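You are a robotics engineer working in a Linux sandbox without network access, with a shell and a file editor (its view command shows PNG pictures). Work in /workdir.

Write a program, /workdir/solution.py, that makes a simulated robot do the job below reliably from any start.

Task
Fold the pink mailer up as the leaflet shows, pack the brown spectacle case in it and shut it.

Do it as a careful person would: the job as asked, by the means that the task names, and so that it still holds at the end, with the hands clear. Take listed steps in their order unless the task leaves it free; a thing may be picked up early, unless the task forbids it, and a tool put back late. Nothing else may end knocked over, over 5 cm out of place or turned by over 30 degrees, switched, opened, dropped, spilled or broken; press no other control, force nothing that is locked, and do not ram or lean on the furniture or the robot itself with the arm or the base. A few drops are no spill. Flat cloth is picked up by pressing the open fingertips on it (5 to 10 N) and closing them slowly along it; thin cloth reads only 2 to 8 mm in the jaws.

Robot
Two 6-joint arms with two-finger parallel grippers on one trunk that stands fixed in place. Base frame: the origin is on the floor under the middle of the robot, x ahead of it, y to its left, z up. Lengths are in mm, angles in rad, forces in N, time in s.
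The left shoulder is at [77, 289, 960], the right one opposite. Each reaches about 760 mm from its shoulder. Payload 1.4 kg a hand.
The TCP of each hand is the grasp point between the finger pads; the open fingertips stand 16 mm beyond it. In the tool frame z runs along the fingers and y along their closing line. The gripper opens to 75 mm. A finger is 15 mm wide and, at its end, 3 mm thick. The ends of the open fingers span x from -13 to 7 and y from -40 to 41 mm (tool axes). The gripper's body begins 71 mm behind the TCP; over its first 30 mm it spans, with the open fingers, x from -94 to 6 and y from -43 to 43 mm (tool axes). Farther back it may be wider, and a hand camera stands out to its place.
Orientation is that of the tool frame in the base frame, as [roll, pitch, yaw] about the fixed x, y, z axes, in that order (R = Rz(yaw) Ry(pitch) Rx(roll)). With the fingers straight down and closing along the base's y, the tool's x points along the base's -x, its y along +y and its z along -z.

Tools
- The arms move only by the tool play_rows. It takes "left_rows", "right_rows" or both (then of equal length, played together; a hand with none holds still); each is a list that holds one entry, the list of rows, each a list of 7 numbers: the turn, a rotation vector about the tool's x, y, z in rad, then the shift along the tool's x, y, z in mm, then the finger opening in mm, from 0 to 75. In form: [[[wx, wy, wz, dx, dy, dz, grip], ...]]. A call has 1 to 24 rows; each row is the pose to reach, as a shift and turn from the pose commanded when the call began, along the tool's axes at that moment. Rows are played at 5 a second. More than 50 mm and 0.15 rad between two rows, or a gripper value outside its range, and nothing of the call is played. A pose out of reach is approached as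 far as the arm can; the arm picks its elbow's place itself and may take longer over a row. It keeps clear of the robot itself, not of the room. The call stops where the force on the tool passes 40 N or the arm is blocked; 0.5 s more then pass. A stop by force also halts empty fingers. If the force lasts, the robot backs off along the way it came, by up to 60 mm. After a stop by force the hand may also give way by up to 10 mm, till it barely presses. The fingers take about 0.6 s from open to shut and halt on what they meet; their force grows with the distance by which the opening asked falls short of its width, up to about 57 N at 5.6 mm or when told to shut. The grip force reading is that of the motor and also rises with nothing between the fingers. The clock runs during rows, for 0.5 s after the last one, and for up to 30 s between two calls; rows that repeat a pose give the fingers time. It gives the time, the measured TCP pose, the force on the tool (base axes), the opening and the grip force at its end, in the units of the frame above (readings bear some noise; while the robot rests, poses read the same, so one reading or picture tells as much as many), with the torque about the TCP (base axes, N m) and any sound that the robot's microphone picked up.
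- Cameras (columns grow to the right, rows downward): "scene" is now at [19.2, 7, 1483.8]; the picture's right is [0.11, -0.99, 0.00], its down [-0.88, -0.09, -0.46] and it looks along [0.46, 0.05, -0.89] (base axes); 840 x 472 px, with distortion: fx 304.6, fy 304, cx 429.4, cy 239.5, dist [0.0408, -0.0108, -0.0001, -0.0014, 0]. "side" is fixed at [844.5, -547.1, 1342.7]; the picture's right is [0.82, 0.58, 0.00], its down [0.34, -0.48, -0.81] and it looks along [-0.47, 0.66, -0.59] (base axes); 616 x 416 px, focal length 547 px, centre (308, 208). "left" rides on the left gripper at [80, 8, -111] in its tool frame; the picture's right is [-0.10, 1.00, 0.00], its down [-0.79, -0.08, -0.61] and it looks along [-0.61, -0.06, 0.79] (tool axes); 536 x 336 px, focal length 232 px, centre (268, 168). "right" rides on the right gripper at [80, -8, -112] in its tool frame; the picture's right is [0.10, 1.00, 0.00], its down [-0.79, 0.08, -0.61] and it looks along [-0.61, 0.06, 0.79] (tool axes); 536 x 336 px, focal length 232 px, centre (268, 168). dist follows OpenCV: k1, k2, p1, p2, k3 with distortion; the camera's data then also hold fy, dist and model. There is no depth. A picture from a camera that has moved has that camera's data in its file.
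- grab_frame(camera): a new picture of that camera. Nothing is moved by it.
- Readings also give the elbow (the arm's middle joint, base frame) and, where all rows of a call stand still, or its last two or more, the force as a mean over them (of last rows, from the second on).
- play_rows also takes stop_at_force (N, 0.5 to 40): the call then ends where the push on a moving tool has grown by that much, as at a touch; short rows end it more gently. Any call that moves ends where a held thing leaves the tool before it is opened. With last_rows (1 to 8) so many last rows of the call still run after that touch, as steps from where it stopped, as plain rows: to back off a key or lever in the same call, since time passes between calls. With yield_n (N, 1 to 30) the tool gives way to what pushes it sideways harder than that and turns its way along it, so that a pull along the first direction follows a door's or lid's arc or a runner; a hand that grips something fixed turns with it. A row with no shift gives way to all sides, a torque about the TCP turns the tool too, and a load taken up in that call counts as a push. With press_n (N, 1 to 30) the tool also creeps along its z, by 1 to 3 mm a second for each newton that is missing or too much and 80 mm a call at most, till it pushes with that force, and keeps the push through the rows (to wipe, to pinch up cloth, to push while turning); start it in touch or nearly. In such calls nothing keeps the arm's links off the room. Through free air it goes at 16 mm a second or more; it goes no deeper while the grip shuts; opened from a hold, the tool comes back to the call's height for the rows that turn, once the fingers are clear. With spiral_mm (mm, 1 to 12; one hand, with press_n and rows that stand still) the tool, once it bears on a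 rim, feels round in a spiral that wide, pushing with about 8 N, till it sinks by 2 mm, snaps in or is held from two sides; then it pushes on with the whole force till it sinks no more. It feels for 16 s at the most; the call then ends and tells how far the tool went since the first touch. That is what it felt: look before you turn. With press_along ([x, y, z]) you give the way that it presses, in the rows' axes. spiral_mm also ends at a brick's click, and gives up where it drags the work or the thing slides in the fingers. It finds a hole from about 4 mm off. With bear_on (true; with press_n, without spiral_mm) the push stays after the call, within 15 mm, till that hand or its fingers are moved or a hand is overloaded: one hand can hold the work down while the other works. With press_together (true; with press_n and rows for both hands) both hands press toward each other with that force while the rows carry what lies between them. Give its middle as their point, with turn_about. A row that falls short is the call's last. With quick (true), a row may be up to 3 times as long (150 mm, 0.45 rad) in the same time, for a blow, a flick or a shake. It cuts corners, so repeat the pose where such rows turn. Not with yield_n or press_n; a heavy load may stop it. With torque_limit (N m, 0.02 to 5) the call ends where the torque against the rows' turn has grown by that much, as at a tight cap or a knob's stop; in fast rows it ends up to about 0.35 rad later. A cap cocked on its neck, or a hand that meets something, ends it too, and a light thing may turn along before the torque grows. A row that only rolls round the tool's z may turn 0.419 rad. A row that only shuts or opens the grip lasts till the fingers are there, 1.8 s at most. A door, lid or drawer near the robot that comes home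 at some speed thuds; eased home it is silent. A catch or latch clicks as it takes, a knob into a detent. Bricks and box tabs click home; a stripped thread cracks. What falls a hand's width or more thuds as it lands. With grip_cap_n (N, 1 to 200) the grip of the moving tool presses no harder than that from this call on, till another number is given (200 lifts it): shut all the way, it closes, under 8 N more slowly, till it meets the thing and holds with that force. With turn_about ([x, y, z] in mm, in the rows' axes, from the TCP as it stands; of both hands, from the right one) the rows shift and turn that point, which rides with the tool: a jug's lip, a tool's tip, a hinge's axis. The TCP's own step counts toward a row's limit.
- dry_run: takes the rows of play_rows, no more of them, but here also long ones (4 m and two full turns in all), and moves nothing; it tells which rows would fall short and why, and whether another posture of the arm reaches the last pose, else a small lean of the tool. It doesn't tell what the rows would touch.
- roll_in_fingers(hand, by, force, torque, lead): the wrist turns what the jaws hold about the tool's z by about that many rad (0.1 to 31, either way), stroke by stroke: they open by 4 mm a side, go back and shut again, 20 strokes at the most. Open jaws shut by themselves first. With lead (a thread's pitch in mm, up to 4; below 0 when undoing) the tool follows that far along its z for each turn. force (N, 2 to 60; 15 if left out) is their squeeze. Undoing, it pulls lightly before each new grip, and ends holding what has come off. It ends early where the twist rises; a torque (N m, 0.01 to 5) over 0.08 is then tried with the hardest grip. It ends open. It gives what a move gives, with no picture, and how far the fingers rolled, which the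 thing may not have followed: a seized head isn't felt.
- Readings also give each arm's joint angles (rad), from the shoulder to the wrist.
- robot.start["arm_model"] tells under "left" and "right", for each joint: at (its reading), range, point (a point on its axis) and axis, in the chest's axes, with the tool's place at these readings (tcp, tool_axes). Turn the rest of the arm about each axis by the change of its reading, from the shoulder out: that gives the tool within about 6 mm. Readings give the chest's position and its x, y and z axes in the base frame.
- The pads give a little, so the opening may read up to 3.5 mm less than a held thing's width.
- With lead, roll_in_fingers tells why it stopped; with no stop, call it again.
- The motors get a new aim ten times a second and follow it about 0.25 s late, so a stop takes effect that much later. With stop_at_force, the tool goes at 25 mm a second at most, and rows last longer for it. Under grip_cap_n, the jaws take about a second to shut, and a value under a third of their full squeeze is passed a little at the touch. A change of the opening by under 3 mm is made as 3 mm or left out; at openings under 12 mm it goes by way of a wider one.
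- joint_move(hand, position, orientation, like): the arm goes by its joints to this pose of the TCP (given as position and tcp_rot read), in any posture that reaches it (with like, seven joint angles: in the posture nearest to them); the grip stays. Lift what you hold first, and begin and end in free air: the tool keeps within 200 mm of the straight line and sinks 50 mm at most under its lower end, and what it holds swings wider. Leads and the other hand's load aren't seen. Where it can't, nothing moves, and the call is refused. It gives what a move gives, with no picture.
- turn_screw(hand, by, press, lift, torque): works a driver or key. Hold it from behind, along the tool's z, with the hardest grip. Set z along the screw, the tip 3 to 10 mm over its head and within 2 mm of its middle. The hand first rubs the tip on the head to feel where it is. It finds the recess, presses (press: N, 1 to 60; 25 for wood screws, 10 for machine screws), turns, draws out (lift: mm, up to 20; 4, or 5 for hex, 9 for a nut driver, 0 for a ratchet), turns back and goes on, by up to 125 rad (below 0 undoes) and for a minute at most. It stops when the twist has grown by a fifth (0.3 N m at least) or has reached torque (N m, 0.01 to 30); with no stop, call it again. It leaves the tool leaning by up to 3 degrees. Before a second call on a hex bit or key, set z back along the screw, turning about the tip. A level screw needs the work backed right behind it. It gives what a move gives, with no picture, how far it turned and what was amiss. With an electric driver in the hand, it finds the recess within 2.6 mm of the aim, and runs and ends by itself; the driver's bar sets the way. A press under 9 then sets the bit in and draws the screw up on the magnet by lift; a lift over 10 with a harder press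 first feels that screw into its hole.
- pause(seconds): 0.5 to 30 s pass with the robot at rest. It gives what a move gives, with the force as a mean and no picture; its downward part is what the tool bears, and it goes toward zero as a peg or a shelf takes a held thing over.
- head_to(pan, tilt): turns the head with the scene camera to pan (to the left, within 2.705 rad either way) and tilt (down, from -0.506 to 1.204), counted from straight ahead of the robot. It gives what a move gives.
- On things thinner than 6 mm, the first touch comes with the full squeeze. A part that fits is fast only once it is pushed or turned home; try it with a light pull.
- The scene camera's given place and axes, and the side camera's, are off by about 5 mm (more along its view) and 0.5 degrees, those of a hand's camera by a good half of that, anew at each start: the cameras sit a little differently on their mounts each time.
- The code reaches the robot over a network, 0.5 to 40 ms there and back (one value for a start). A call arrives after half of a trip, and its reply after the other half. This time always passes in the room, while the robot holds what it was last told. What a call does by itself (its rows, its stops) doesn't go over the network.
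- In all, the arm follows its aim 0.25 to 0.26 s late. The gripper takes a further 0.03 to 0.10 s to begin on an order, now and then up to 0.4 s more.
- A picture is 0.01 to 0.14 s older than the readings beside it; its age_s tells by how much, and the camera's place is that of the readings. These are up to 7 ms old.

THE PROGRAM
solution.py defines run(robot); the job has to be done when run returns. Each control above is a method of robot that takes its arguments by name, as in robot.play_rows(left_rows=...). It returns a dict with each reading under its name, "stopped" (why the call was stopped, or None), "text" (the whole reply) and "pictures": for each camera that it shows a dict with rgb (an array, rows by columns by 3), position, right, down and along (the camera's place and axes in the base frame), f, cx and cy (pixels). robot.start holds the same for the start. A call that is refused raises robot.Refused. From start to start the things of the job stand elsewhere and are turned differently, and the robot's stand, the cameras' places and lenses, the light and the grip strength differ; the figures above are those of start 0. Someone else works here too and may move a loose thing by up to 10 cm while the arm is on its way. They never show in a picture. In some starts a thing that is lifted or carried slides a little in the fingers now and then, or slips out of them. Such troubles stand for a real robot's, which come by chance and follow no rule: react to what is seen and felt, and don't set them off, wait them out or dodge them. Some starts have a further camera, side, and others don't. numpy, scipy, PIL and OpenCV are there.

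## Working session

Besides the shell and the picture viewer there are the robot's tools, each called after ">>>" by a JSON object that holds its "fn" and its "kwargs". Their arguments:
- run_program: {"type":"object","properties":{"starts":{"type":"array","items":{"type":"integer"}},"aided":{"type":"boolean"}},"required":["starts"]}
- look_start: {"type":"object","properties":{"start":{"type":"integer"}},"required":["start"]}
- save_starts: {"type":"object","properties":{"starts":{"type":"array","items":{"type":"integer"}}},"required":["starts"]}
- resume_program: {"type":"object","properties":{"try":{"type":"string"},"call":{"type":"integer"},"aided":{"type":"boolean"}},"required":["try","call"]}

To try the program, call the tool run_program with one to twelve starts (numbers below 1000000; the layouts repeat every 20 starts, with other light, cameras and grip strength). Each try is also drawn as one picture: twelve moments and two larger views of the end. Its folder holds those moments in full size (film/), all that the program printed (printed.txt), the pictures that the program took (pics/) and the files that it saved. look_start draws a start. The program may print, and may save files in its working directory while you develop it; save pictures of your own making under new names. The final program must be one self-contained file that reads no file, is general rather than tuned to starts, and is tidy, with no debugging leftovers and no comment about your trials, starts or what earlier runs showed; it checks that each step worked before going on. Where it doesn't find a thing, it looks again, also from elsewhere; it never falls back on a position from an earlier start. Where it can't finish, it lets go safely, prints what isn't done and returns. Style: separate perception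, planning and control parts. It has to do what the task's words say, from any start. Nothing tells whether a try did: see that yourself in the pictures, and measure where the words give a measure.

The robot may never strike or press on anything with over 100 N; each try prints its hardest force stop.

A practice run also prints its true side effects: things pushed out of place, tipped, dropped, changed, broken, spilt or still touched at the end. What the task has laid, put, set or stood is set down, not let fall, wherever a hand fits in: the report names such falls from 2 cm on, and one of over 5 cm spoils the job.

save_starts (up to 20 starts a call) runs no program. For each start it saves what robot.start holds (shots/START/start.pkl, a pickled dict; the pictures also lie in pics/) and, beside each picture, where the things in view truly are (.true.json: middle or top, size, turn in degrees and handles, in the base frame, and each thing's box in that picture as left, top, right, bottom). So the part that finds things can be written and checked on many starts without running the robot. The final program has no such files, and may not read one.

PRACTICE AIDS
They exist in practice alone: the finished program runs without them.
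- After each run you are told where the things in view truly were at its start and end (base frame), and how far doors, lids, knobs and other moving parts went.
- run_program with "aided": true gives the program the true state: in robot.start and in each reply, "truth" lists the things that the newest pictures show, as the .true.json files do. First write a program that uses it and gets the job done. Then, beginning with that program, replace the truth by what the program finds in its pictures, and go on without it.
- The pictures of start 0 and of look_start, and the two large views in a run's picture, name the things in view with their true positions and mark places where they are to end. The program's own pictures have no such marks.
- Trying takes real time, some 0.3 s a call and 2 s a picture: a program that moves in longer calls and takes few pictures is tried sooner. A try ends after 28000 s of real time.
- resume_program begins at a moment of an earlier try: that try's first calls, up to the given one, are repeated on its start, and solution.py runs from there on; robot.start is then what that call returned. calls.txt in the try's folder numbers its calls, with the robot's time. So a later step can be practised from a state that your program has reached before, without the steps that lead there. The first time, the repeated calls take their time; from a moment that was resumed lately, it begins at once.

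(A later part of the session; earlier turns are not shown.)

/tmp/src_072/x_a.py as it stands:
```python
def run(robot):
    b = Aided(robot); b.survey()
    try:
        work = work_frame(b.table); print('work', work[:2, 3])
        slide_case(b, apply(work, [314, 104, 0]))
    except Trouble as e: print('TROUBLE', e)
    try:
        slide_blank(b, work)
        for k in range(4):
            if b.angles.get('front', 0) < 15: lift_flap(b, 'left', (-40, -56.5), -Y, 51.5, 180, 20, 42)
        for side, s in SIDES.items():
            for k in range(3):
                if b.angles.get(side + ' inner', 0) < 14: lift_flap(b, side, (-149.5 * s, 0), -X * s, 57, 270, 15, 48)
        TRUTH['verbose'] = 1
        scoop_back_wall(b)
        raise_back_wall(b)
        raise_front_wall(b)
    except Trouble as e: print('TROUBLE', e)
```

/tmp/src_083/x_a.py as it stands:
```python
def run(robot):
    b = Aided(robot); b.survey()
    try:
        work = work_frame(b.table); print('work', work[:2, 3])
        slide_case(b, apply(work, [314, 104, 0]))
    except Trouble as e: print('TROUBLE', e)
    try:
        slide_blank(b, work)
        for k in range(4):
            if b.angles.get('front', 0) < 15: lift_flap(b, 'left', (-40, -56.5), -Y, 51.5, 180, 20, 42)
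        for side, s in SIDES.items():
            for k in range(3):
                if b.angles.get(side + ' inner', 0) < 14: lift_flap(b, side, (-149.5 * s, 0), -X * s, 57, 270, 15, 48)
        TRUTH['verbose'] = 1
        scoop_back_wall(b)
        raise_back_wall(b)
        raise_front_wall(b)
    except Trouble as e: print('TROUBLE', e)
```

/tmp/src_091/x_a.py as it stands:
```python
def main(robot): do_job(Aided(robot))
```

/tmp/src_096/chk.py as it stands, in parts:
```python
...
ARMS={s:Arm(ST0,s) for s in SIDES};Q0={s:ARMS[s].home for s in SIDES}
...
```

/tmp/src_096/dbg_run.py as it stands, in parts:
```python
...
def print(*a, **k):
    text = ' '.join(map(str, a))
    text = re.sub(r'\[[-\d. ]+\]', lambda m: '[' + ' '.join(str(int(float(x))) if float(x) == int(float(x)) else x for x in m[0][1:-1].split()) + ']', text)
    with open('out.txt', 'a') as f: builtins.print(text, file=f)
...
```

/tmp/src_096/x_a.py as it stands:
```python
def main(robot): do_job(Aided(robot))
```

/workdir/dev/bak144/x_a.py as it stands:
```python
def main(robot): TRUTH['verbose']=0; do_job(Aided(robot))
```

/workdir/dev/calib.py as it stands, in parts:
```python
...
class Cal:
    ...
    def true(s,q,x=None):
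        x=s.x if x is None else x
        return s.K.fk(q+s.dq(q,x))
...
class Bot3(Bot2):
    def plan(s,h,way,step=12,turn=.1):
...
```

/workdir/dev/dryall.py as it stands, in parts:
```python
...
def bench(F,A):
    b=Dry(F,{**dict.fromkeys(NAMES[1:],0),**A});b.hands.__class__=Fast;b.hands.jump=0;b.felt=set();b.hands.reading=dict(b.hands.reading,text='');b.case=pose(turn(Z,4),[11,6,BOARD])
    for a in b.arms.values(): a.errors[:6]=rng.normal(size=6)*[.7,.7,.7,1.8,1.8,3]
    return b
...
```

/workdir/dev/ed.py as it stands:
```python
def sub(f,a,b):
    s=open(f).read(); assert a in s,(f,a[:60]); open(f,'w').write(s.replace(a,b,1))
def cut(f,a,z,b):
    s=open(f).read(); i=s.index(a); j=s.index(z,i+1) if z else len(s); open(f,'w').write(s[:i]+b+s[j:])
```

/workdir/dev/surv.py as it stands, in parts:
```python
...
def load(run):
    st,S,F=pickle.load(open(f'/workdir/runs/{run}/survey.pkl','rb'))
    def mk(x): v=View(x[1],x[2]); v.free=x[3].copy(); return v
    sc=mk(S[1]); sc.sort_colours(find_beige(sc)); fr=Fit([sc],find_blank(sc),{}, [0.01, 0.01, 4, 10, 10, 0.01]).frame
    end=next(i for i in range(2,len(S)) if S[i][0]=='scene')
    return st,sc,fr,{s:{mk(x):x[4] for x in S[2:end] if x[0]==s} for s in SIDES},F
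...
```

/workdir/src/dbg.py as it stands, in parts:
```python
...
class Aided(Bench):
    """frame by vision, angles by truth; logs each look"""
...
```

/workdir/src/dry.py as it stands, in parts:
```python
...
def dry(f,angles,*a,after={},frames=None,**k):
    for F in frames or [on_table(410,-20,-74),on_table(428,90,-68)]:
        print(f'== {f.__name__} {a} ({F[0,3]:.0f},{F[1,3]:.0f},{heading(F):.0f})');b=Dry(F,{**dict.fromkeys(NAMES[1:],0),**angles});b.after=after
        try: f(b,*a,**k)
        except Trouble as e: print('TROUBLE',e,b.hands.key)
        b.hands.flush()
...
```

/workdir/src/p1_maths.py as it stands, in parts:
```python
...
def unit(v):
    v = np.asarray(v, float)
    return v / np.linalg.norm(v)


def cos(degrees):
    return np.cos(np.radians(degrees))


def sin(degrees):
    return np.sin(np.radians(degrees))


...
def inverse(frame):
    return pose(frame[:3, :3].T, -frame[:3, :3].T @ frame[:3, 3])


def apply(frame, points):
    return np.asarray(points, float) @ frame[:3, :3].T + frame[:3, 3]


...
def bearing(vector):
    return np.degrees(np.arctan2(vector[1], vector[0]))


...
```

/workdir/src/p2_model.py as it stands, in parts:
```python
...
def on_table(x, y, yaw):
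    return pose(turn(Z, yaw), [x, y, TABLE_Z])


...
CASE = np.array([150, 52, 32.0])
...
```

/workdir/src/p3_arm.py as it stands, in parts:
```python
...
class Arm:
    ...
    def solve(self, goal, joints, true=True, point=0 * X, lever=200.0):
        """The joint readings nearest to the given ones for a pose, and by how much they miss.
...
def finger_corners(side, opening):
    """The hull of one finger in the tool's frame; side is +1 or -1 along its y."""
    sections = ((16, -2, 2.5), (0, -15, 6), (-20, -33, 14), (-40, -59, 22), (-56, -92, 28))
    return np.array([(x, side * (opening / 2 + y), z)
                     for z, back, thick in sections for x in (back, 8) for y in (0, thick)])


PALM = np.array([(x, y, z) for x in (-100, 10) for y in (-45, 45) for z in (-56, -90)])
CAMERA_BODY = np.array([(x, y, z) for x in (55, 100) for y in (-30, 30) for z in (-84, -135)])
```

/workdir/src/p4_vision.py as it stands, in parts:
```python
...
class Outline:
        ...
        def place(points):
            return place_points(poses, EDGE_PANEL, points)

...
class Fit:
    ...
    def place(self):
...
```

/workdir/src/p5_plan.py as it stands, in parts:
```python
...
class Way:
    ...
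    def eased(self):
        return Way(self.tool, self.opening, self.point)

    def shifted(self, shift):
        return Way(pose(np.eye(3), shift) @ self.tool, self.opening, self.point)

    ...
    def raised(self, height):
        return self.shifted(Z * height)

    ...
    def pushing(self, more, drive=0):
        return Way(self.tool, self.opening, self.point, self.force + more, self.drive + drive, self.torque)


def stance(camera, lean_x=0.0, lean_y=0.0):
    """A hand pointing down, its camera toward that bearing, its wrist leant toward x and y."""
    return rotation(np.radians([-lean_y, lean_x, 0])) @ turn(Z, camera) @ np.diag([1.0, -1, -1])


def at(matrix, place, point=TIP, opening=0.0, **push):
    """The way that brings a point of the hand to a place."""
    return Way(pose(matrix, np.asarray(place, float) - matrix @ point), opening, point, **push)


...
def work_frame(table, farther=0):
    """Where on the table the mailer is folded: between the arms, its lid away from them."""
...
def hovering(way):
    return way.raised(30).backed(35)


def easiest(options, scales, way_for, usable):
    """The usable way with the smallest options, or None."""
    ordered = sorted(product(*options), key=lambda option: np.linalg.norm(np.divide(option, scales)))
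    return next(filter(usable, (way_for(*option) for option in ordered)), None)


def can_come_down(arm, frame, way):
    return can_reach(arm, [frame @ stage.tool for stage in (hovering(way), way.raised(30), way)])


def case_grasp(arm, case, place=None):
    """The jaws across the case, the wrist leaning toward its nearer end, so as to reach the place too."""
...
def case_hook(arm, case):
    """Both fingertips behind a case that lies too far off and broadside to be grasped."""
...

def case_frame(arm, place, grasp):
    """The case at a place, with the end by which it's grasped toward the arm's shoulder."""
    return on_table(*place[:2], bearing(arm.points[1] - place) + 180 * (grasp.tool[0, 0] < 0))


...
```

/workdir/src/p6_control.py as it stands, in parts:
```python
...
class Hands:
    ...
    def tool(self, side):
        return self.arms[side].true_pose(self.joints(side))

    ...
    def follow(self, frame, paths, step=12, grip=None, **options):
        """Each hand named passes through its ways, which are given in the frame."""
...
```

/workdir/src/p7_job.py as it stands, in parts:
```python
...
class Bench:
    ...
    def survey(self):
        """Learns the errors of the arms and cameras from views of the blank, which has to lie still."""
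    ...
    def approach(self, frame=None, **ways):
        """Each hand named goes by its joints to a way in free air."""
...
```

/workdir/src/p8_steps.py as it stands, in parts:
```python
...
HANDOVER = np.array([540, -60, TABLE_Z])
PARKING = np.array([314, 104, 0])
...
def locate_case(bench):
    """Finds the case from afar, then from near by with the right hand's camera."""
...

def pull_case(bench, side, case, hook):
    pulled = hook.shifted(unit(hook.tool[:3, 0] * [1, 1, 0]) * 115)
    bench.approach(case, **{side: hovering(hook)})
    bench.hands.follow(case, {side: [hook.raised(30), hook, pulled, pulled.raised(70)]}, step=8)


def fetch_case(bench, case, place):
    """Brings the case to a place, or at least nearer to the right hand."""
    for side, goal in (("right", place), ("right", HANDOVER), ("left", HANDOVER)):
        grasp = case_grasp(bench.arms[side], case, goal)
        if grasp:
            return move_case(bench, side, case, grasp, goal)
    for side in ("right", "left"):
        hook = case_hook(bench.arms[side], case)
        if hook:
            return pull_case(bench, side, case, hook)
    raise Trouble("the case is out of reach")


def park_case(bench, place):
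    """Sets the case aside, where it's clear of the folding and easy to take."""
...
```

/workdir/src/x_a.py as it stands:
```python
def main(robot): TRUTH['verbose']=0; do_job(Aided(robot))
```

```bash
cd /workdir; export OMP_NUM_THREADS=1; grep -n "^CASE" src/p2_model.py; cat > /tmp/r.py <<'E'
exec(open('/workdir/src/dry.py').read())
arm=ARMS['right']; print(arm.points.round(), apply(inverse(arm.tool),arm.points).round(), arm.ranges.round(2))
S=arm.points[0]*[1,1,0]
def far(cam,lean,h,op,elbow=0.3):
    b=20; out=np.array([cos(b),sin(b),0]); tw=b+180
    M=stance(tw+cam,lean*cos(tw),lean*sin(tw)); best=0
    for r in range(560,800,4):
        w=at(M,S+out*r+Z*(740+h),opening=op); q,m=arm.solve(w.tool,arm.home)
        if m<1 and q[2]>elbow and q[2]<2.95: best=r; qq=q
    hull=np.vstack([finger_corners(1,op)[4:],finger_corners(-1,op)[4:],PALM,CAMERA_BODY]); hull=hull[hull[:,2]<-10]
    return best,int(apply(w.tool,hull)[:,2].min()-740),qq.round(1)
for cam,h,op in ((0,12,75),(0,20,75),(0,32,0),(90,32,0),(-90,32,0),(45,32,0),(180,20,75)):
    for lean in (33,40,47,52,58,65,72): print(cam,h,lean,*far(cam,lean,h,op))
E
python3 /tmp/r.py; sed -n 1,40p src/chk.py | cut -c1-260
```

```text
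46:CASE = np.array([150, 52, 32.0])
[[  60. -300.  919.]
 [  78. -291.  960.]
 [ 122. -267. 1219.]
 [ 344. -148. 1218.]
 [ 378. -129. 1144.]
 [ 343. -148. 1109.]] [[ 237. -152.   62.]
 [ 219. -143.   20.]
 [ 179. -119. -239.]
 [ -44.    0. -240.]
 [ -79.   19. -166.]
 [ -44.   -0. -131.]] [[-2.58 -1.54  0.03 -1.54  0.03 -2.06]
 [ 3.02  2.06  3.05  1.54  3.11  2.06]]
0 12 33 636 38 [ 0.3  1.5  0.3  0.8  1.6 -0. ]
0 12 40 664 25 [ 0.3  1.5  0.4  0.6  1.6 -0. ]
0 12 47 692 8 [ 0.3  1.5  0.3  0.5  1.6 -0. ]
0 12 52 708 -3 [ 0.3  1.5  0.4  0.3  1.6 -0. ]
0 12 58 724 -18 [ 0.3  1.5  0.5  0.1  1.6 -0. ]
0 12 65 744 -34 [ 0.3  1.6  0.4 -0.   1.6  0. ]
0 12 72 756 -50 [ 0.3  1.6  0.4 -0.2  1.6  0. ]
0 20 33 632 46 [ 0.3  1.4  0.5  0.7  1.6 -0. ]
0 20 40 664 33 [ 0.3  1.5  0.4  0.6  1.6 -0. ]
0 20 47 692 16 [ 0.3  1.5  0.3  0.5  1.6 -0. ]
0 20 52 708 4 [ 0.3  1.5  0.4  0.3  1.6 -0. ]
0 20 58 728 -10 [ 0.3  1.6  0.3  0.2  1.6 -0. ]
0 20 65 744 -26 [ 0.3  1.6  0.4 -0.   1.6  0. ]
0 20 72 756 -42 [ 0.3  1.6  0.5 -0.2  1.6  0. ]
0 32 33 632 58 [ 0.3  1.4  0.4  0.8  1.6 -0. ]
0 32 40 664 45 [ 0.3  1.5  0.3  0.7  1.6 -0. ]
0 32 47 688 28 [ 0.3  1.4  0.5  0.4  1.6 -0. ]
0 32 52 708 16 [ 0.3  1.5  0.4  0.3  1.6 -0. ]
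0 32 58 728 1 [ 0.3  1.5  0.4  0.2  1.6 -0. ]
0 32 65 744 -14 [ 0.3  1.5  0.5 -0.   1.6  0. ]
0 32 72 760 -30 [ 0.3  1.6  0.4 -0.1  1.6  0. ]
90 32 33 672 54 [ 0.4  1.5  0.4  0.7  1.6 -1.5]
90 32 40 696 50 [ 0.4  1.4  0.5  0.5  1.6 -1.5]
90 32 47 720 46 [ 0.4  1.5  0.4  0.4  1.6 -1.5]
90 32 52 732 40 [ 0.4  1.5  0.5  0.2  1.6 -1.5]
90 32 58 748 31 [ 0.4  1.6  0.4  0.2  1.6 -1.5]
90 32 65 760 21 [ 0.4  1.7  0.3 -0.   1.6 -1.5]
90 32 72 764 11 [ 0.4  1.7  0.4 -0.2  1.6 -1.5]
-90 32 33 672 54 [0.3 1.4 0.4 0.7 1.5 1.5]
-90 32 40 696 50 [0.3 1.4 0.5 0.5 1.5 1.5]
-90 32 47 720 46 [0.3 1.5 0.4 0.4 1.5 1.5]
-90 32 52 732 40 [0.3 1.5 0.5 0.2 1.5 1.5]
-90 32 58 748 31 [0.3 1.6 0.4 0.1 1.5 1.5]
-90 32 65 760 21 [ 0.3  1.7  0.3 -0.   1.5  1.5]
-90 32 72 764 11 [ 0.3  1.7  0.4 -0.2  1.5  1.5]
45 32 33 644 54 [ 0.4  1.4  0.4  0.8  1.6 -0.7]
45 32 40 672 50 [ 0.4  1.4  0.4  0.6  1.6 -0.7]
45 32 47 700 34 [ 0.4  1.5  0.3  0.5  1.6 -0.7]
45 32 52 716 22 [ 0.4  1.5  0.4  0.3  1.6 -0.8]
45 32 58 732 8 [ 0.4  1.5  0.5  0.2  1.6 -0.8]
45 32 65 748 -7 [ 0.4  1.6  0.5 -0.   1.6 -0.8]
45 32 72 760 -23 [ 0.4  1.6  0.5 -0.2  1.6 -0.8]
exec(open('/workdir/src/lib.py').read())
from scipy.spatial import ConvexHull
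ST0=pickle.load(open('/workdir/shots/0/start.pkl','rb'))
def box_(x,y,z): return np.array([(a,b,c) for a in x for b in y for c in z],float)
def dense(V,step=14):
    H=ConvexHull(V);P=[V]
    for a,b in {tuple(sorted((s[i],s[(i+1)%3]))) for s in H.simplices for i in range(3)}:
        n=int(np.linalg.norm(V[a]-V[b])/step)
        if n:P.append(V[a]+(V[b]-V[a])*((np.arange(n)+1)/(n+1))[:,None])
    return np.vstack(P),np.unique(H.equations.round(4),axis=0)
_c={}
def parts(side,op):
    k=(side,round(op/4))
    if k not in _c:
        y=8*SIDES[side]
        _c[k]=[dense(V) for V in(finger_corners(1,op),finger_corners(-1,op),PALM.astype(float),box_((-82,-5),(-32,32),(-90,-190)),box_((55,100),(y-22,y+22),(-84,-135)),box_((-5,55),(-20,20),(-95,-130)))]
    return _c[k]
_lk,_X=pickle.load(open('/workdir/dev/spheres.pkl','rb'));_m=(_X[:,3]>13);_lk,_X=_lk[_m],_X[_m]
def spheres(ch):
    T,P,A=ch;z=T[:3,2]
    def fr(o,x,y): x=unit(x);y=unit(y-x*(y@x));return pose(np.c_[x,y,np.cross(x,y)],o)
    Fs=np.array([T,fr(P[5],A[4],np.cross(z,A[4])),fr(P[3],A[4],A[3]),fr(P[3],P[3]-P[2],A[3])])
    C=np.einsum('kij,kj->ki',Fs[_lk,:3,:3],_X[:,:3])+Fs[_lk,:3,3]
    return np.vstack([C,P[3],P[4],P[5],(P[4]+P[5])/2]),np.r_[_X[:,3],38,34,34,34]
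def sdist(side,op,T,pts,skip=None):
    L=apply(inverse(T),pts)
    return np.min([(L@E[:,:3].T+E[:,3]).max(1) for k,(_,E) in enumerate(parts(side,op)) if k!=skip],0)
_g=np.stack(np.meshgrid(np.arange(-210,211,7.),np.arange(-110,265,7.),[0.],indexing='ij'),-1).reshape(-1,3);_l=panel_at(_g)
PP=np.vstack([_g[_l>=0],EDGE_POINT]);PL=np.r_[_l[_l>=0],EDGE_PANEL]
def check(F,ways,angles,q0=None,ignore=()):
    """ways {side: Way in box frame} -> dict of clearances"""
    out={};geo={};q={}
    pts=place_points(panel_poses(angles),PL,PP)
    for s,w in ways.items():
        arm=ARMS[s];q[s],miss=arm.solve(F@w.tool,(q0 or Q0)[s]);ch=arm.chain(q[s]);op=w.opening or 0
        out[s[0]+'lim']=np.degrees(min((q[s]-arm.limits[0]).min(),(arm.limits[1]-q[s]).min(),2.95-q[s][2],q[s][2]-.35)) if miss<1 else -miss
        P=apply(F@w.tool,np.vstack([p for p,_ in parts(s,op)]));C,R=spheres(ch);geo[s]=(P,C,R,op,F@w.tool)
        beam=lambda p:np.linalg.norm(np.maximum(np.c_[p[:,0]-185,p[:,2]-845],0),axis=1)+np.minimum(np.maximum(p[:,0]-185,p[:,2]-845),0)
        out[s[0]+'beam']=min(beam(P).min(),(beam(C)-R).min())
        leaf=lambda p:np.maximum((545+max(F[1,3]+20,0)*1.05+.5*(p[:,2]-740)-p@INWARD)*.9,p[:,2]-1060)Traceback (most recent call last):
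  File "/tmp/r.py", line 13, in <module>
    for lean in (33,40,47,52,58,65,72): print(cam,h,lean,*far(cam,lean,h,op))
                                                          ~~~^^^^^^^^^^^^^^^
  File "/tmp/r.py", line 11, in far
    return best,int(apply(w.tool,hull)[:,2].min()-740),qq.round(1)
                                                       ^^
UnboundLocalError: cannot access local variable 'qq' where it is not associated with a value
```

```bash
cd /workdir/src; export OMP_NUM_THREADS=1; cat > /tmp/e.py <<'E'
exec(open('/workdir/dev/ed.py').read())
sub('p5_plan.py','''def case_frame(arm, place, grasp):''','''def case_touch(arm, case):
    """A shut hand, stretched out flat, that presses on a case too far off even to be hooked."""
    home = apply(inverse(case), arm.points[1])
    toward = bearing(home)

    def way_for(lean, along):
        return at(stance(toward + 90, lean * cos(toward), lean * sin(toward)),
                  [np.sign(home[0]) * along, -8 * sin(toward), CASE[2] + 2], force=-Z * 5)

    return easiest(((47, 56, 64), (0, 20, 40, 55)), (25, 20), way_for,
                   lambda way: can_come_down(arm, case, way))


def case_frame(arm, place, grasp):''')
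cut('p8_steps.py','def pull_case(','def fetch_case(','''def pull_case(bench, side, case, way):
    """The fingertips come down on the case or behind it, and draw it nearer."""
    pulled = way.shifted(unit(way.tool[:3, 2] * [-1, -1, 0]) * 115)
    bench.approach(case, **{side: hovering(way)})
    bench.hands.follow(case, {side: [way.raised(30), way.eased(), way, pulled.pushing(way.force),
                                     pulled, pulled.raised(70)]}, step=8)


''')
sub('p8_steps.py','''    for side in ("right", "left"):
        hook = case_hook(bench.arms[side], case)
        if hook:
            return pull_case(bench, side, case, hook)
''','''    for plan, side in product((case_hook, case_touch), ("right", "left")):
        way = plan(bench.arms[side], case)
        if way:
            return pull_case(bench, side, case, way)
''')
E
python3 /tmp/e.py; sed -n '/^def pull_case/,/^def park_case/p' p8_steps.py; cat > /tmp/d.py <<'E'
exec(open('/workdir/src/dry.py').read())
import json
rng=np.random.default_rng(0)
for n in range(20):
    T=json.load(open(f'/workdir/shots/{n}/pics/000_scene.true.json'));T=T if isinstance(T,list) else T['things'];t=[x for x in T if 'spectacle' in x['name']][0]
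    if t['centre'][0]<600: continue
    out=''
    for a in range(-60,121,30):
        case=on_table(t['centre'][0]+100*cos(a),t['centre'][1]+100*sin(a),t['yaw'])
        if case_grasp(ARMS['right'],case,HANDOVER): out+='g'
        elif case_grasp(ARMS['left'],case,HANDOVER): out+='G'
        elif case_hook(ARMS['right'],case): out+='h'
        elif case_hook(ARMS['left'],case): out+='H'
        elif case_touch(ARMS['right'],case): out+='t'
        elif case_touch(ARMS['left'],case): out+='T'
        else: out+='-'
    print(n,t['centre'],t['yaw'],out,flush=True)
E
python3 /tmp/d.py; cat > x_d.py <<'E'
def main(robot):
    b=Aided(robot); b.survey(); park_case(b, apply(work_frame(b.table), PARKING))
E
./mk x_d.py
```

```text
def pull_case(bench, side, case, way):
    """The fingertips come down on the case or behind it, and draw it nearer."""
    pulled = way.shifted(unit(way.tool[:3, 2] * [-1, -1, 0]) * 115)
    bench.approach(case, **{side: hovering(way)})
    bench.hands.follow(case, {side: [way.raised(30), way.eased(), way, pulled.pushing(way.force),
                                     pulled, pulled.raised(70)]}, step=8)


def fetch_case(bench, case, place):
    """Brings the case to a place, or at least nearer to the right hand."""
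    for side, goal in (("right", place), ("right", HANDOVER), ("left", HANDOVER)):
        grasp = case_grasp(bench.arms[side], case, goal)
        if grasp:
            return move_case(bench, side, case, grasp, goal)
    for plan, side in product((case_hook, case_touch), ("right", "left")):
        way = plan(bench.arms[side], case)
        if way:
            return pull_case(bench, side, case, way)
    raise Trouble("the case is out of reach")


def park_case(bench, place):
0 [606.0, -123.0, 756.0] -175.0 ggggggg
1 [722.0, -31.0, 756.0] -129.0 tt--ttg
5 [672.0, -19.0, 756.0] -26.0 gttGGGG
6 [625.0, 82.0, 756.0] -34.0 GGGGGGG
7 [655.0, -174.0, 756.0] -77.0 httttGg
8 [653.0, 0.0, 756.0] 94.0 tttttGg
9 [622.0, -6.0, 756.0] -87.0 htttHGg
11 [621.0, -10.0, 756.0] 158.0 ggGGGGg
12 [624.0, -93.0, 756.0] -149.0 ggggggg
15 [670.0, -82.0, 756.0] 114.0 tttttGG
18 [726.0, -75.0, 756.0] 23.0 gttttgg
```

>>> {"fn": "run_program", "kwargs": {"starts": [98], "aided": true}}

```text
start 98: the program ran to its end; ended at 139 s after 72 calls; force stops 0; side effects: none; picture: runs/146_start98/film.png
truly, at the start (base frame, mm): pink mailer middle [421.0, -32.0, 741.0], turned -55.0 degrees; brown spectacle case middle [726.0, -75.0, 756.0], turned 23.0 degrees; pink mailer inside top [424.0, -30.0, 743.0], turned -55.0 degrees; pink mailer left wall top middle [333.0, 93.0, 741.0], turned to 0.0 degrees (shut 90.0, open 0.0); pink mailer left inner wall middle [317.0, 117.0, 741.0], turned to 0.0 degrees (shut 90.0, open 0.0); pink mailer left outer wall middle [350.0, 70.0, 741.0], turned to -0.0 degrees (shut 90.0, open 0.0); pink mailer right front ear middle [423.0, -176.0, 741.0], turned to -0.0 degrees (shut 90.0, open 0.0); pink mailer left front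 ear middle [286.0, 20.0, 741.0], turned to -0.0 degrees (shut 90.0, open 0.0); pink mailer front wall middle [354.0, -79.0, 741.0], turned to -0.0 degrees (shut 90.0, open 0.0); pink mailer left back ear middle [419.0, 112.0, 741.0], turned to 0.0 degrees (shut 90.0, open 0.0); pink mailer right outer wall middle [492.0, -134.0, 741.0], turned to -0.0 degrees (shut 90.0, open 0.0); pink mailer right wall top middle [509.0, -157.0, 741.0], turned to 0.0 degrees (shut 90.0, open 0.0); pink mailer right inner wall middle [525.0, -180.0, 741.0], turned to 0.0 degrees (shut 90.0, open 0.0); pink mailer back wall middle [488.0, 15.0, 741.0], turned to -0.0 degrees (shut 90.0, open 0.0); pink mailer left lid wing middle [495.0, 148.0, 741.0], turned to 0.0 degrees (shut 90.0, open 0.0); pink mailer right back ear middle [556.0, -84.0, 741.0], turned to 0.0 degrees (shut 90.0, open 0.0)
truly, at the end (base frame, mm): pink mailer middle [421.0, -32.0, 741.0], turned -55.0 degrees; brown spectacle case middle [638.0, -247.0, 756.0], turned 3.0 degrees; pink mailer inside top [424.0, -30.0, 743.0], turned -55.0 degrees; pink mailer right inner wall middle [525.0, -180.0, 741.0], turned to 0.0 degrees (shut 90.0, open 0.0); pink mailer right wall top middle [509.0, -157.0, 741.0], turned to 0.0 degrees (shut 90.0, open 0.0); pink mailer right front ear middle [423.0, -176.0, 741.0], turned to -0.0 degrees (shut 90.0, open 0.0); pink mailer right outer wall middle [492.0, -134.0, 741.0], turned to -0.0 degrees (shut 90.0, open 0.0); pink mailer right back ear middle [556.0, -84.0, 741.0], turned to 0.0 degrees (shut 90.0, open 0.0); pink mailer front wall middle [354.0, -79.0, 741.0], turned to -0.0 degrees (shut 90.0, open 0.0); pink mailer right lid wing middle [616.0, -24.0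, 741.0], turned to 0.0 degrees (shut 90.0, open 0.0); pink mailer back wall middle [488.0, 15.0, 741.0], turned to -0.0 degrees (shut 90.0, open 0.0); pink mailer left inner wall middle [317.0, 117.0, 741.0], turned to 0.0 degrees (shut 90.0, open 0.0); pink mailer lid middle [554.0, 61.0, 741.0], turned to -0.0 degrees (shut 90.0, open 0.0); pink mailer left wall top middle [333.0, 93.0, 741.0], turned to 0.0 degrees (shut 90.0, open 0.0); pink mailer left back ear middle [419.0, 112.0, 741.0], turned to 0.0 degrees (shut 90.0, open 0.0); pink mailer left front ear middle [286.0, 20.0, 741.0], turned to -0.0 degrees (shut 90.0, open 0.0)
truly, parts that move: pink mailer left wall top turns from 90 (shut) to 0 (open) degrees: 0 at the start, 0 to 0 on the way, 0 at the end; pink mailer left inner wall turns from 90 (shut) to 0 (open) degrees: 0 at the start, 0 to 0 on the way, 0 at the end; pink mailer left outer wall turns from 90 (shut) to 0 (open) degrees: -0 at the start, -0 to -0 on the way, -0 at the end; pink mailer right front ear turns from 90 (shut) to 0 (open) degrees: -0 at the start, -0 to -0 on the way, -0 at the end; pink mailer left front ear turns from 90 (shut) to 0 (open) degrees: -0 at the start, -0 to -0 on the way, -0 at the end; pink mailer front wall turns from 90 (shut) to 0 (open) degrees: -0 at the start, -0 to -0 on the way, -0 at the end; pink mailer left back ear turns from 90 (shut) to 0 (open) degrees: 0 at the start, 0 to 0 on the way, 0 at the end; pink mailer right outer wall turns from 90 (shut) to 0 (open) degrees: -0 at the start, -0 to -0 on the way, -0 at the end
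```

```bash
cd /workdir; cat runs/146_start98/out.txt | cut -c1-200; grep -h -B1 -A1 "isn't in the jaws" runs/1[2-4]*/out.txt | grep "^case" | cut -c1-120
```

```text
calibrated [8, 8] 0.82
case [727 -108] 20 goal [630 -274] [726.0, -75.0, 756.0] 23.0 0
fetch_case: the case isn't in the jaws
case [814 -87] 20 goal [630 -274] [810.0, -50.0, 756.0] 23.0 0
case [715 -121] 20 goal [630 -274] [713.0, -89.0, 756.0] 23.0 0
set     r tip [288 32 0] err [-3 -6 -4] rot 1 f [-1 0 4] w52/27N box [0 0 0] 
case [631 -274] 0 goal [630 -274] [638.0, -247.0, 756.0] 3.0 0
case [618 -109] 9 goal [630 -279] [606.0, -123.0, 756.0] -175.0 0
case [616 -185] 7 goal [630 -279] [603.0, -197.0, 756.0] -176.0 0
case [627 -255] 3 [630.0, -258.0, 756.0] 2.0
case [627 -285] 3 [622.0, -305.0, 756.0] -179.0
case [727 -108] 20 goal [630 -274] [726.0, -75.0, 756.0] 23.0 0
case [814 -87] 20 goal [630 -274] [810.0, -50.0, 756.0] 23.0 0
```

```bash
cd /workdir/src; cat > x_d.py <<'E'
def main(robot):
    b=Aided(robot); b.survey()
    for k in range(2):
        case=locate_case(b); print(TRUTH['C']['centre'], TRUTH['C']['yaw'], TRUTH['C']['tilt'])
        way=case_touch(b.arms['right'],case); print('lean',np.degrees(np.arccos(-way.tool[2,2])).round(),way.place().round())
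        if k: pull_case(b,'right',case,way)
        else:
            toward=bearing(apply(inverse(case), b.arms['right'].points[1])); lean=60
            way=at(stance(toward + 90, lean * cos(toward), lean * sin(toward)),[0, 8 * sin(toward), CASE[2] + 2], force=-Z * 5)
            pulled=way.shifted(unit(way.tool[:3, 2] * [1, 1, 0]) * 85)
            b.approach(case, right=hovering(way))
            b.hands.follow(case, {'right': [way.raised(30), way.eased(), way, pulled.pushing(way.force), pulled, hovering(pulled)]}, step=8)
    park_case(b, apply(work_frame(b.table), PARKING))
E
./mk x_d.py
```

```text
(no output)
```

>>> {"fn": "run_program", "kwargs": {"starts": [8,15], "aided": true}}

```text
start 8: the program ran to its end; ended at 144 s after 71 calls; force stops 0; side effects: none; picture: runs/147_start8/film.png
truly, at the start (base frame, mm): pink mailer middle [395.0, 85.0, 741.0], turned -23.0 degrees; brown spectacle case middle [653.0, 0.0, 756.0], turned 94.0 degrees; pink mailer inside top [396.0, 89.0, 743.0], turned -23.0 degrees; pink mailer left back ear middle [315.0, 206.0, 741.0], turned to 0.0 degrees (shut 90.0, open 0.0); pink mailer left lid wing middle [360.0, 277.0, 741.0], turned to 0.0 degrees (shut 90.0, open 0.0); pink mailer back wall middle [426.0, 161.0, 741.0], turned to -0.0 degrees (shut 90.0, open 0.0); pink mailer left outer wall middle [280.0, 133.0, 741.0], turned to -0.0 degrees (shut 90.0, open 0.0); pink mailer left wall top middle [253.0, 144.0, 741.0], turned to 0.0 degrees (shut 90.0, open 0.0); pink mailer lid middle [457.0, 235.0, 741.0], turned to -0.0 degrees (shut 90.0, open 0.0); pink mailer left inner wall middle [227.0, 155.0, 741.0], turned to 0.0 degrees (shut 90.0, open 0.0); pink mailer front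 wall middle [363.0, 10.0, 741.0], turned to 0.0 degrees (shut 90.0, open 0.0); pink mailer left front ear middle [253.0, 57.0, 741.0], turned to -0.0 degrees (shut 90.0, open 0.0); pink mailer tuck flap middle [487.0, 306.0, 741.0], turned to -0.0 degrees (shut 90.0, open 0.0); pink mailer right front ear middle [474.0, -35.0, 741.0], turned to -0.0 degrees (shut 90.0, open 0.0); pink mailer right back ear middle [536.0, 113.0, 741.0], turned to 0.0 degrees (shut 90.0, open 0.0); pink mailer right lid wing middle [555.0, 196.0, 741.0], turned to 0.0 degrees (shut 90.0, open 0.0)
truly, at the end (base frame, mm): pink mailer middle [388.0, 86.0, 742.0], turned -24.0 degrees; brown spectacle case middle [626.0, -262.0, 756.0], turned 3.0 degrees; pink mailer inside top [390.0, 89.0, 743.0], turned -24.0 degrees; pink mailer left lid wing middle [358.0, 278.0, 742.0], turned to 0.0 degrees (shut 90.0, open 0.0); pink mailer left back ear middle [312.0, 208.0, 742.0], turned to 0.0 degrees (shut 90.0, open 0.0); pink mailer right front ear middle [465.0, -36.0, 741.0], turned to -0.0 degrees (shut 90.0, open 0.0); pink mailer left inner wall middle [223.0, 159.0, 742.0], turned to -0.0 degrees (shut 90.0, open 0.0); pink mailer left wall top middle [249.0, 148.0, 742.0], turned to 0.0 degrees (shut 90.0, open 0.0); pink mailer tuck flap middle [485.0, 305.0, 742.0], turned to 0.0 degrees (shut 90.0, open 0.0); pink mailer lid middle [454.0, 234.0, 742.0], turned to 0.0 degrees (shut 90.0, open 0.0); pink mailer left outer wall middle [275.0, 136.0, 742.0], turned to 0.0 degrees (shut 90.0, open 0.0); pink mailer right inner wall middle [554.0, 13.0, 742.0], turned to 0.0 degrees (shut 90.0, open 0.0); pink mailer right wall top middle [528.0, 24.0, 742.0], turned to 0.0 degrees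 (shut 90.0, open 0.0); pink mailer right outer wall middle [502.0, 36.0, 742.0], turned to 0.1 degrees (shut 90.0, open 0.0); pink mailer back wall middle [422.0, 161.0, 741.0], turned to -0.0 degrees (shut 90.0, open 0.0); pink mailer front wall middle [355.0, 11.0, 741.0], turned to 0.0 degrees (shut 90.0, open 0.0)
truly, parts that move: pink mailer left back ear turns from 90 (shut) to 0 (open) degrees: 0 at the start, 0 to 0 on the way, 0 at the end; pink mailer left lid wing turns from 90 (shut) to 0 (open) degrees: 0 at the start, 0 to 0 on the way, 0 at the end; pink mailer back wall turns from 90 (shut) to 0 (open) degrees: -0 at the start, -0 to -0 on the way, -0 at the end; pink mailer left outer wall turns from 90 (shut) to 0 (open) degrees: -0 at the start, -0 to -0 on the way, 0 at the end; pink mailer left wall top turns from 90 (shut) to 0 (open) degrees: 0 at the start, 0 to 0 on the way, 0 at the end; pink mailer lid turns from 90 (shut) to 0 (open) degrees: -0 at the start, -0 to -0 on the way, 0 at the end; pink mailer left inner wall turns from 90 (shut) to 0 (open) degrees: 0 at the start, 0 to 0 on the way, -0 at the end; pink mailer front wall turns from 90 (shut) to 0 (open) degrees: 0 at the start, 0 to 0 on the way, 0 at the end

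start 15: the program ran to its end; ended at 165 s after 81 calls; force stops 0; side effects: none; picture: runs/147_start15/film.png
truly, at the start (base frame, mm): pink mailer middle [379.0, 56.0, 741.0], turned -73.0 degrees; brown spectacle case middle [670.0, -82.0, 756.0], turned 114.0 degrees; pink mailer inside top [382.0, 57.0, 743.0], turned -73.0 degrees; pink mailer left back ear middle [420.0, 194.0, 741.0], turned to 0.0 degrees (shut 90.0, open 0.0); pink mailer left outer wall middle [342.0, 175.0, 741.0], turned to -0.0 degrees (shut 90.0, open 0.0); pink mailer left wall top middle [333.0, 202.0, 741.0], turned to 0.0 degrees (shut 90.0, open 0.0); pink mailer left inner wall middle [325.0, 229.0, 741.0], turned to 0.0 degrees (shut 90.0, open 0.0); pink mailer left lid wing middle [504.0, 205.0, 741.0], turned to 0.0 degrees (shut 90.0, open 0.0); pink mailer left front ear middle [266.0, 147.0, 741.0], turned to -0.0 degrees (shut 90.0, open 0.0); pink mailer back wall middle [457.0, 80.0, 741.0], turned to -0.0 degrees (shut 90.0, open 0.0); pink mailer right front ear middle [337.0, -82.0, 741.0], turned to -0.0 degrees (shut 90.0, open 0.0); pink mailer lid middle [534.0, 104.0, 741.0], turned to -0.0 degrees (shut 90.0, open 0.0); pink mailer front wall middle [301.0, 32.0, 741.0], turned to 0.0 degrees (shut 90.0, open 0.0); pink mailer right wall top middle [424.0, -90.0, 741.0], turned to 0.0 degrees (shut 90.0, open 0.0); pink mailer right inner wall middle [432.0, -117.0, 741.0], turned to 0.0 degrees (shut 90.0, open 0.0); pink mailer right outer wall middle [415.0, -62.0, 741.0], turned to -0.0 degrees (shut 90.0, open 0.0)
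truly, at the end (base frame, mm): pink mailer middle [379.0, 56.0, 742.0], turned -73.0 degrees; brown spectacle case middle [616.0, -281.0, 756.0], turned -180.0 degrees; pink mailer inside top [382.0, 57.0, 743.0], turned -73.0 degrees; pink mailer right inner wall middle [432.0, -117.0, 742.0], turned to 0.0 degrees (shut 90.0, open 0.0); pink mailer right wall top middle [424.0, -90.0, 742.0], turned to 0.0 degrees (shut 90.0, open 0.0); pink mailer left inner wall middle [325.0, 229.0, 742.0], turned to -0.0 degrees (shut 90.0, open 0.0); pink mailer right outer wall middle [415.0, -62.0, 742.0], turned to 0.0 degrees (shut 90.0, open 0.0); pink mailer left wall top middle [333.0, 202.0, 742.0], turned to -0.0 degrees (shut 90.0, open 0.0); pink mailer right back ear middle [491.0, -34.0, 741.0], turned to -0.0 degrees (shut 90.0, open 0.0); pink mailer right front ear middle [337.0, -82.0, 742.0], turned to -0.0 degrees (shut 90.0, open 0.0); pink mailer left outer wall middle [342.0, 175.0, 742.0], turned to 0.0 degrees (shut 90.0, open 0.0); pink mailer left front ear middle [266.0, 147.0, 742.0], turned to 0.0 degrees (shut 90.0, open 0.0); pink mailer left back ear middle [420.0, 194.0, 742.0], turned to 0.0 degrees (shut 90.0, open 0.0); pink mailer right lid wing middle [566.0, 4.0, 742.0], turned to 0.0 degrees (shut 90.0, open 0.0); pink mailer left lid wing middle [504.0, 205.0, 742.0], turned to 0.0 degrees (shut 90.0, open 0.0); leaflet middle [632.0, 334.0, 873.0], turned -51.0 degrees
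truly, parts that move: pink mailer left back ear turns from 90 (shut) to 0 (open) degrees: 0 at the start, 0 to 0 on the way, 0 at the end; pink mailer left outer wall turns from 90 (shut) to 0 (open) degrees: -0 at the start, -0 to -0 on the way, 0 at the end; pink mailer left wall top turns from 90 (shut) to 0 (open) degrees: 0 at the start, 0 to 0 on the way, -0 at the end; pink mailer left inner wall turns from 90 (shut) to 0 (open) degrees: 0 at the start, 0 to 0 on the way, -0 at the end; pink mailer left lid wing turns from 90 (shut) to 0 (open) degrees: 0 at the start, 0 to 0 on the way, 0 at the end; pink mailer left front ear turns from 90 (shut) to 0 (open) degrees: -0 at the start, -0 to -0 on the way, 0 at the end; pink mailer back wall turns from 90 (shut) to 0 (open) degrees: -0 at the start, -0 to -0 on the way, 0 at the end; pink mailer right front ear turns from 90 (shut) to 0 (open) degrees: -0 at the start, -0 to -0 on the way, -0 at the end
```

```bash
cd /workdir; cat runs/147_*/out.txt | cut -c1-200
```

```text
calibrated [8, 8] 0.76
[670.0, -82.0, 756.0] 114.0 0
lean 47.0 [0 -8 34]
[749.0, -56.0, 756.0] 112.0 0
lean 64.0 [0 8 34]
case [654 -84] 123 goal [630 -279] [644.0, -91.0, 756.0] 119.0 0
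set     l tip [142 97 16] err [-3 -3 1] rot 1 f [-1 0 4] w55/29N box [0 0 0] 
case [540 -60] -38 goal [630 -279] [530.0, -65.0, 758.0] 139.0 2
set     r tip [394 107 3] err [-1 -4 2] rot 1 f [1 2 5] w52/29N box [0 0 0] 
case [624 -279] 1 goal [630 -279] [616.0, -281.0, 756.0] -180.0 0
calibrated [8, 8] 0.91
[653.0, 0.0, 756.0] 94.0 0
lean 47.0 [0 7 34]
[728.0, 36.0, 756.0] 94.0 0
lean 56.0 [20 7 34]
case [625 -10] -90 goal [630 -254] [629.0, -17.0, 756.0] 90.0 0
  ~~ box [-1, -7, -2] call 64 park_case | bench.attempt(fetch_case, case, place)
set     r tip [329 -242 14] err [-5 -4 -1] rot 1 f [0 0 2] w54/32N box [-1 -7 -2] 
case [624 -258] 4 goal [630 -254] [626.0, -262.0, 756.0] 3.0 0
```

```bash
cd /workdir; cp -r src dev/bak147; cat runs/1[1-4]*/out.txt runs/145*/printed.txt 2>/dev/null | grep -E "^[a-z_]+: |isn't done|Trouble" | cut -c1-90 | sed 's/[0-9]\+/N/g' | sort | uniq -c | sort -rn | head -30; echo; for r in 131 138 139 141 144; do cat runs/${r}_*/out.txt; done | grep "^>>" | grep -v " 1$" | sort | uniq -c; ls -d runs/{131,138,139,141,144}_* | wc -l; grep -h "^over" runs/1[3-4]*/out.txt | grep -o "w[0-9]*/" | sort | uniq -c; cat runs/145_start100/printed.txt; df -h /workdir | tail -1
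```

```text
      8 lift_side_flap: a hand fell short of its place
      8 crease_lid: the right hand can't reach its place
      8 carry_tray: the left hand can't reach its place
      6 carry_tray: the arm would meet the robot's body
      5 shut_lid: the left hand can't reach its place
      4 shut_lid: the arm would meet the robot's body
      4 pack_case: the right hand can't reach its place
      4 fetch_case: the case isn't in the jaws
      4 fetch_case: the case is out of reach
      3 pack_case: the case isn't in the jaws
      2 shut_lid: the right hand can't reach its place
      1 right_tcp_rot: [N.N, N.N, -N.N]
      1 right_position: [N.N, -N.N, N.N]
      1 right_grip_width: N.N
      1 right_grasp_force: N.N
      1 right_ft_torque: [N.N, N.N, N.N]
      1 right_contact_force: [N.N, N.N, -N.N]
      1 raise_front_wall: stopped in row N (left hand): the force on the tool passed its limit at 
      1 pack_case: the arm can't take that pose from this posture
      1 lift_side_flap: stopped in row N (left hand): the force on the tool passed its limit at N
      1 left_tcp_rot: [-N.N, N.N, -N.N]
      1 left_position: [N.N, N.N, N.N]
      1 left_grip_width: N.N
      1 left_grasp_force: N.N
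      1 left_ft_torque: [-N.N, N.N, N.N]
      1 left_elbow: [N.N, N.N, N.N]
      1 left_contact_force: [-N.N, -N.N, N.N]
      1 fold_ears: stopped in row N (left hand): the force on the tool passed its limit at N N (
      1 crease_side_wall: stopped in row N (left hand): the force on the tool passed its limit at 
      1 close_side_wall: the right wall isn't in the jaws

      2 >> carry tray 2
      5 >> centre case 2
      1 >> centre case 3
      1 >> crease lid 2
      1 >> fold ears left 2
      2 >> fold tuck 2
      1 >> fold tuck 3
      1 >> fold tuck 4
     14 >> lift side flap left 2
      1 >> lift side flap right 2
      1 >> lift side flap right 3
      2 >> pack case 2
      1 >> pack case 3
      1 >> pack case 4
      1 >> pack case 5
      2 >> raise front wall 2
     32 >> slide blank 2
      2 >> slide blank 3
      2 >> square walls 2
      2 >> square walls 3
56
    159 w52/
     11 w53/
close_side_wall: the right wall isn't in the jaws
The case is packed and the mailer is shut.
/dev/vda        252G   20G   63G  24% /
```

```bash
cd /workdir; for f in runs/1[2-4]*/out.txt; do awk -v f=$f '/^>>/{s=$0} /left the tool|slip|slid /{print f, s, substr($0,1,150)}' $f; done | head -20; echo; cat runs/1[3-4]*/out.txt | grep '!!' | sed 's/[0-9.]\+/N/g' | cut -c1-120 | sort | uniq -c | sort -rn | head; grep -h "^packed" -m1 runs/1[3-4]*/out.txt | cut -c1-28 | sort | awk '{printf "%s | ", $0}' | sed 's/packed//g; s/ seen//g; s/\.//g'
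```

```text
runs/121_start33/out.txt >> close side wall left 1   !! t880 ['stopped in row 2 (left hand): the held thing left the tool; the commanded pose is now the measured one']
runs/121_start36/out.txt >> close side wall right 1   !! t712 ['stopped in row 1 (right hand): the held thing left the tool; the commanded pose is now the measured one']
runs/121_start36/out.txt >> close side wall left 1   !! t838 ['stopped in row 1 (left hand): the held thing left the tool; the commanded pose is now the measured one']
runs/121_start37/out.txt >> close side wall right 1   !! t691 ['stopped in row 2 (right hand): the held thing left the tool; the commanded pose is now the measured one']
runs/121_start38/out.txt >> close side wall left 1   !! t781 ['stopped in row 1 (left hand): the held thing left the tool; the commanded pose is now the measured one']
runs/121_start39/out.txt >> crease side wall right 1   !! t600 ['stopped in row 1 (right hand): the held thing left the tool; the commanded pose is now the measured one']
runs/121_start44/out.txt >> close side wall right 1   !! t703 ['stopped in row 1 (right hand): the held thing left the tool; the commanded pose is now the measured one']
runs/124_start40/out.txt >> close side wall left 1   !! t828 ['stopped in row 1 (left hand): the held thing left the tool; the commanded pose is now the measured one']
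runs/124_start43/out.txt >> close side wall right 1   !! t703 ['stopped in row 2 (right hand): the held thing left the tool; the commanded pose is now the measured one']
runs/124_start43/out.txt >> crease side wall left 1   !! t771 ['stopped in row 1 (left hand): the held thing left the tool; the commanded pose is now the measured one']
runs/124_start45/out.txt >> crease side wall right 1   !! t562 ['stopped in row 1 (right hand): the held thing left the tool; the commanded pose is now the measured one']
runs/124_start48/out.txt >> crease side wall left 1   !! t768 ['stopped in row 1 (left hand): the held thing left the tool; the commanded pose is now the measured one']
runs/124_start49/out.txt >> crease side wall right 1   !! t616 ['stopped in row 1 (right hand): the held thing left the tool; the commanded pose is now the measured one']
runs/124_start49/out.txt >> crease side wall left 1   !! t772 ['stopped in row 1 (left hand): the held thing left the tool; the commanded pose is now the measured one']
runs/124_start50/out.txt >> crease side wall right 1   !! t727 ['stopped in row 1 (right hand): the held thing left the tool; the commanded pose is now the measured one']
runs/124_start51/out.txt >> crease side wall left 1   !! t748 ['stopped in row 1 (left hand): the held thing left the tool; the commanded pose is now the measured one']
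runs/124_start51/out.txt >> close side wall left 1   !! t820 ['stopped in row 1 (left hand): the held thing left the tool; the commanded pose is now the measured one']
runs/124_start52/out.txt >> crease side wall right 1   !! t588 ['stopped in row 1 (right hand): the held thing left the tool; the commanded pose is now the measured one']
runs/124_start52/out.txt >> crease side wall right 1   !! t589 ['stopped in row 3 (right hand): the held thing left the tool; the commanded pose is now the measured one']
runs/124_start52/out.txt >> crease side wall left 1   !! t789 ['stopped in row 1 (left hand): the held thing left the tool; the commanded pose is now the measured one']

    107   !! tN ['heard: click, click']
     41   !! tN ['stopped in row N (right hand): the held thing left the tool; the commanded pose is now the measured one']
     17   !! tN ['stopped in row N (left hand): the held thing left the tool; the commanded pose is now the measured one']
     16   !! tN ["right hand out of reach, approached as far as the arm can: row N (row N: the arm can't take that pose from thi
      9   !! tN ["left hand out of reach, approached as far as the arm can: row N (row N: the arm would meet the robot's body; s
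      3   !! tN ['stopped in row N (left hand): the force on the tool passed its limit at N N (the readings are from after the s
      2   !! tN ['the right forearm leant on something, up to N N']
 [-1 6 19] 1 [1 6 |  [-1 6 19] 1 [1 6 |  [-1 6 19] 2 [2 4 |  [-1 7 19] 1 [0 5 |  [-1 7 19] 2 [1 5 |  [-1 8 19] 1 [0 1 |  [-1 8 19] 4 [0 1 |  [-12 7 19] 7 [-9 |  [-2 10 19] 2 [1  |  [-2 6 19] 1 [0 5 |  [-2 6 19] 2 [1 6 |  [-2 9 19] 1 [-3  |  [-3 3 19] 3 [2 4 |  [-4 16 19] 1 [-3 |  [-5 11 19] 2 [-4 |  [-5 9 19] 4 [-2  |  [-6 8 19] 4 [-4  |  [0 1 19] 2 [6 2  |  [0 5 19] 2 [3 5  |  [0 6 19] 1 [3 6  |  [1 10 19] 0 [1 1 |  [1 3 19] 0 [1 3  |  [1 5 19] 3 [2 4  |  [1 6 19] 1 [1 6  |  [1 6 19] 2 [0 5  |  [1 6 19] 2 [2 4  |  [1 6 19] 3 [1 5  |  [1 7 19] 0 [3 8  |  [1 7 19] 1 [2 4  |  [1 8 19] 0 [1 8  |  [1 8 19] 2 [2 8  |  [1 9 19] 1 [2 8  |  [2 5 19] 2 [5 5  |  [2 6 19] 1 [7 6  |  [2 6 19] 2 [2 4  |  [2 6 19] 2 [2 6  |  [2 6 19] 2 [3 5  |  [2 6 19] 2 [5 5  |  [2 7 19] -3 [4 5 |  [2 8 19] 0 [3 9  |  [3 7 19] 0 [2 8  |  [3 7 19] 1 [1 5  |  [3 8 19] 2 [3 10 |  [4 7 19] 1 [6 7  |  [4 8 19] 1 [6 8  |  [5 28 19] 0 [4 1 |  [5 7 19] 1 [7 7  |  [5 7 19] 2 [7 4  |  [6 6 19] 0 [8 8  |  [6 6 19] 4 [8 7  |  [6 7 19] 2 [7 5  |  [6 8 19] 2 [8 8  |  [7 6 19] 2 [8 6  |  [7 6 19] 2 [9 8  |  [7 7 19] 1 [6 6  | 
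```

```bash
cd /workdir/src; ./mk x_a.py
```

```text
(no output)
```

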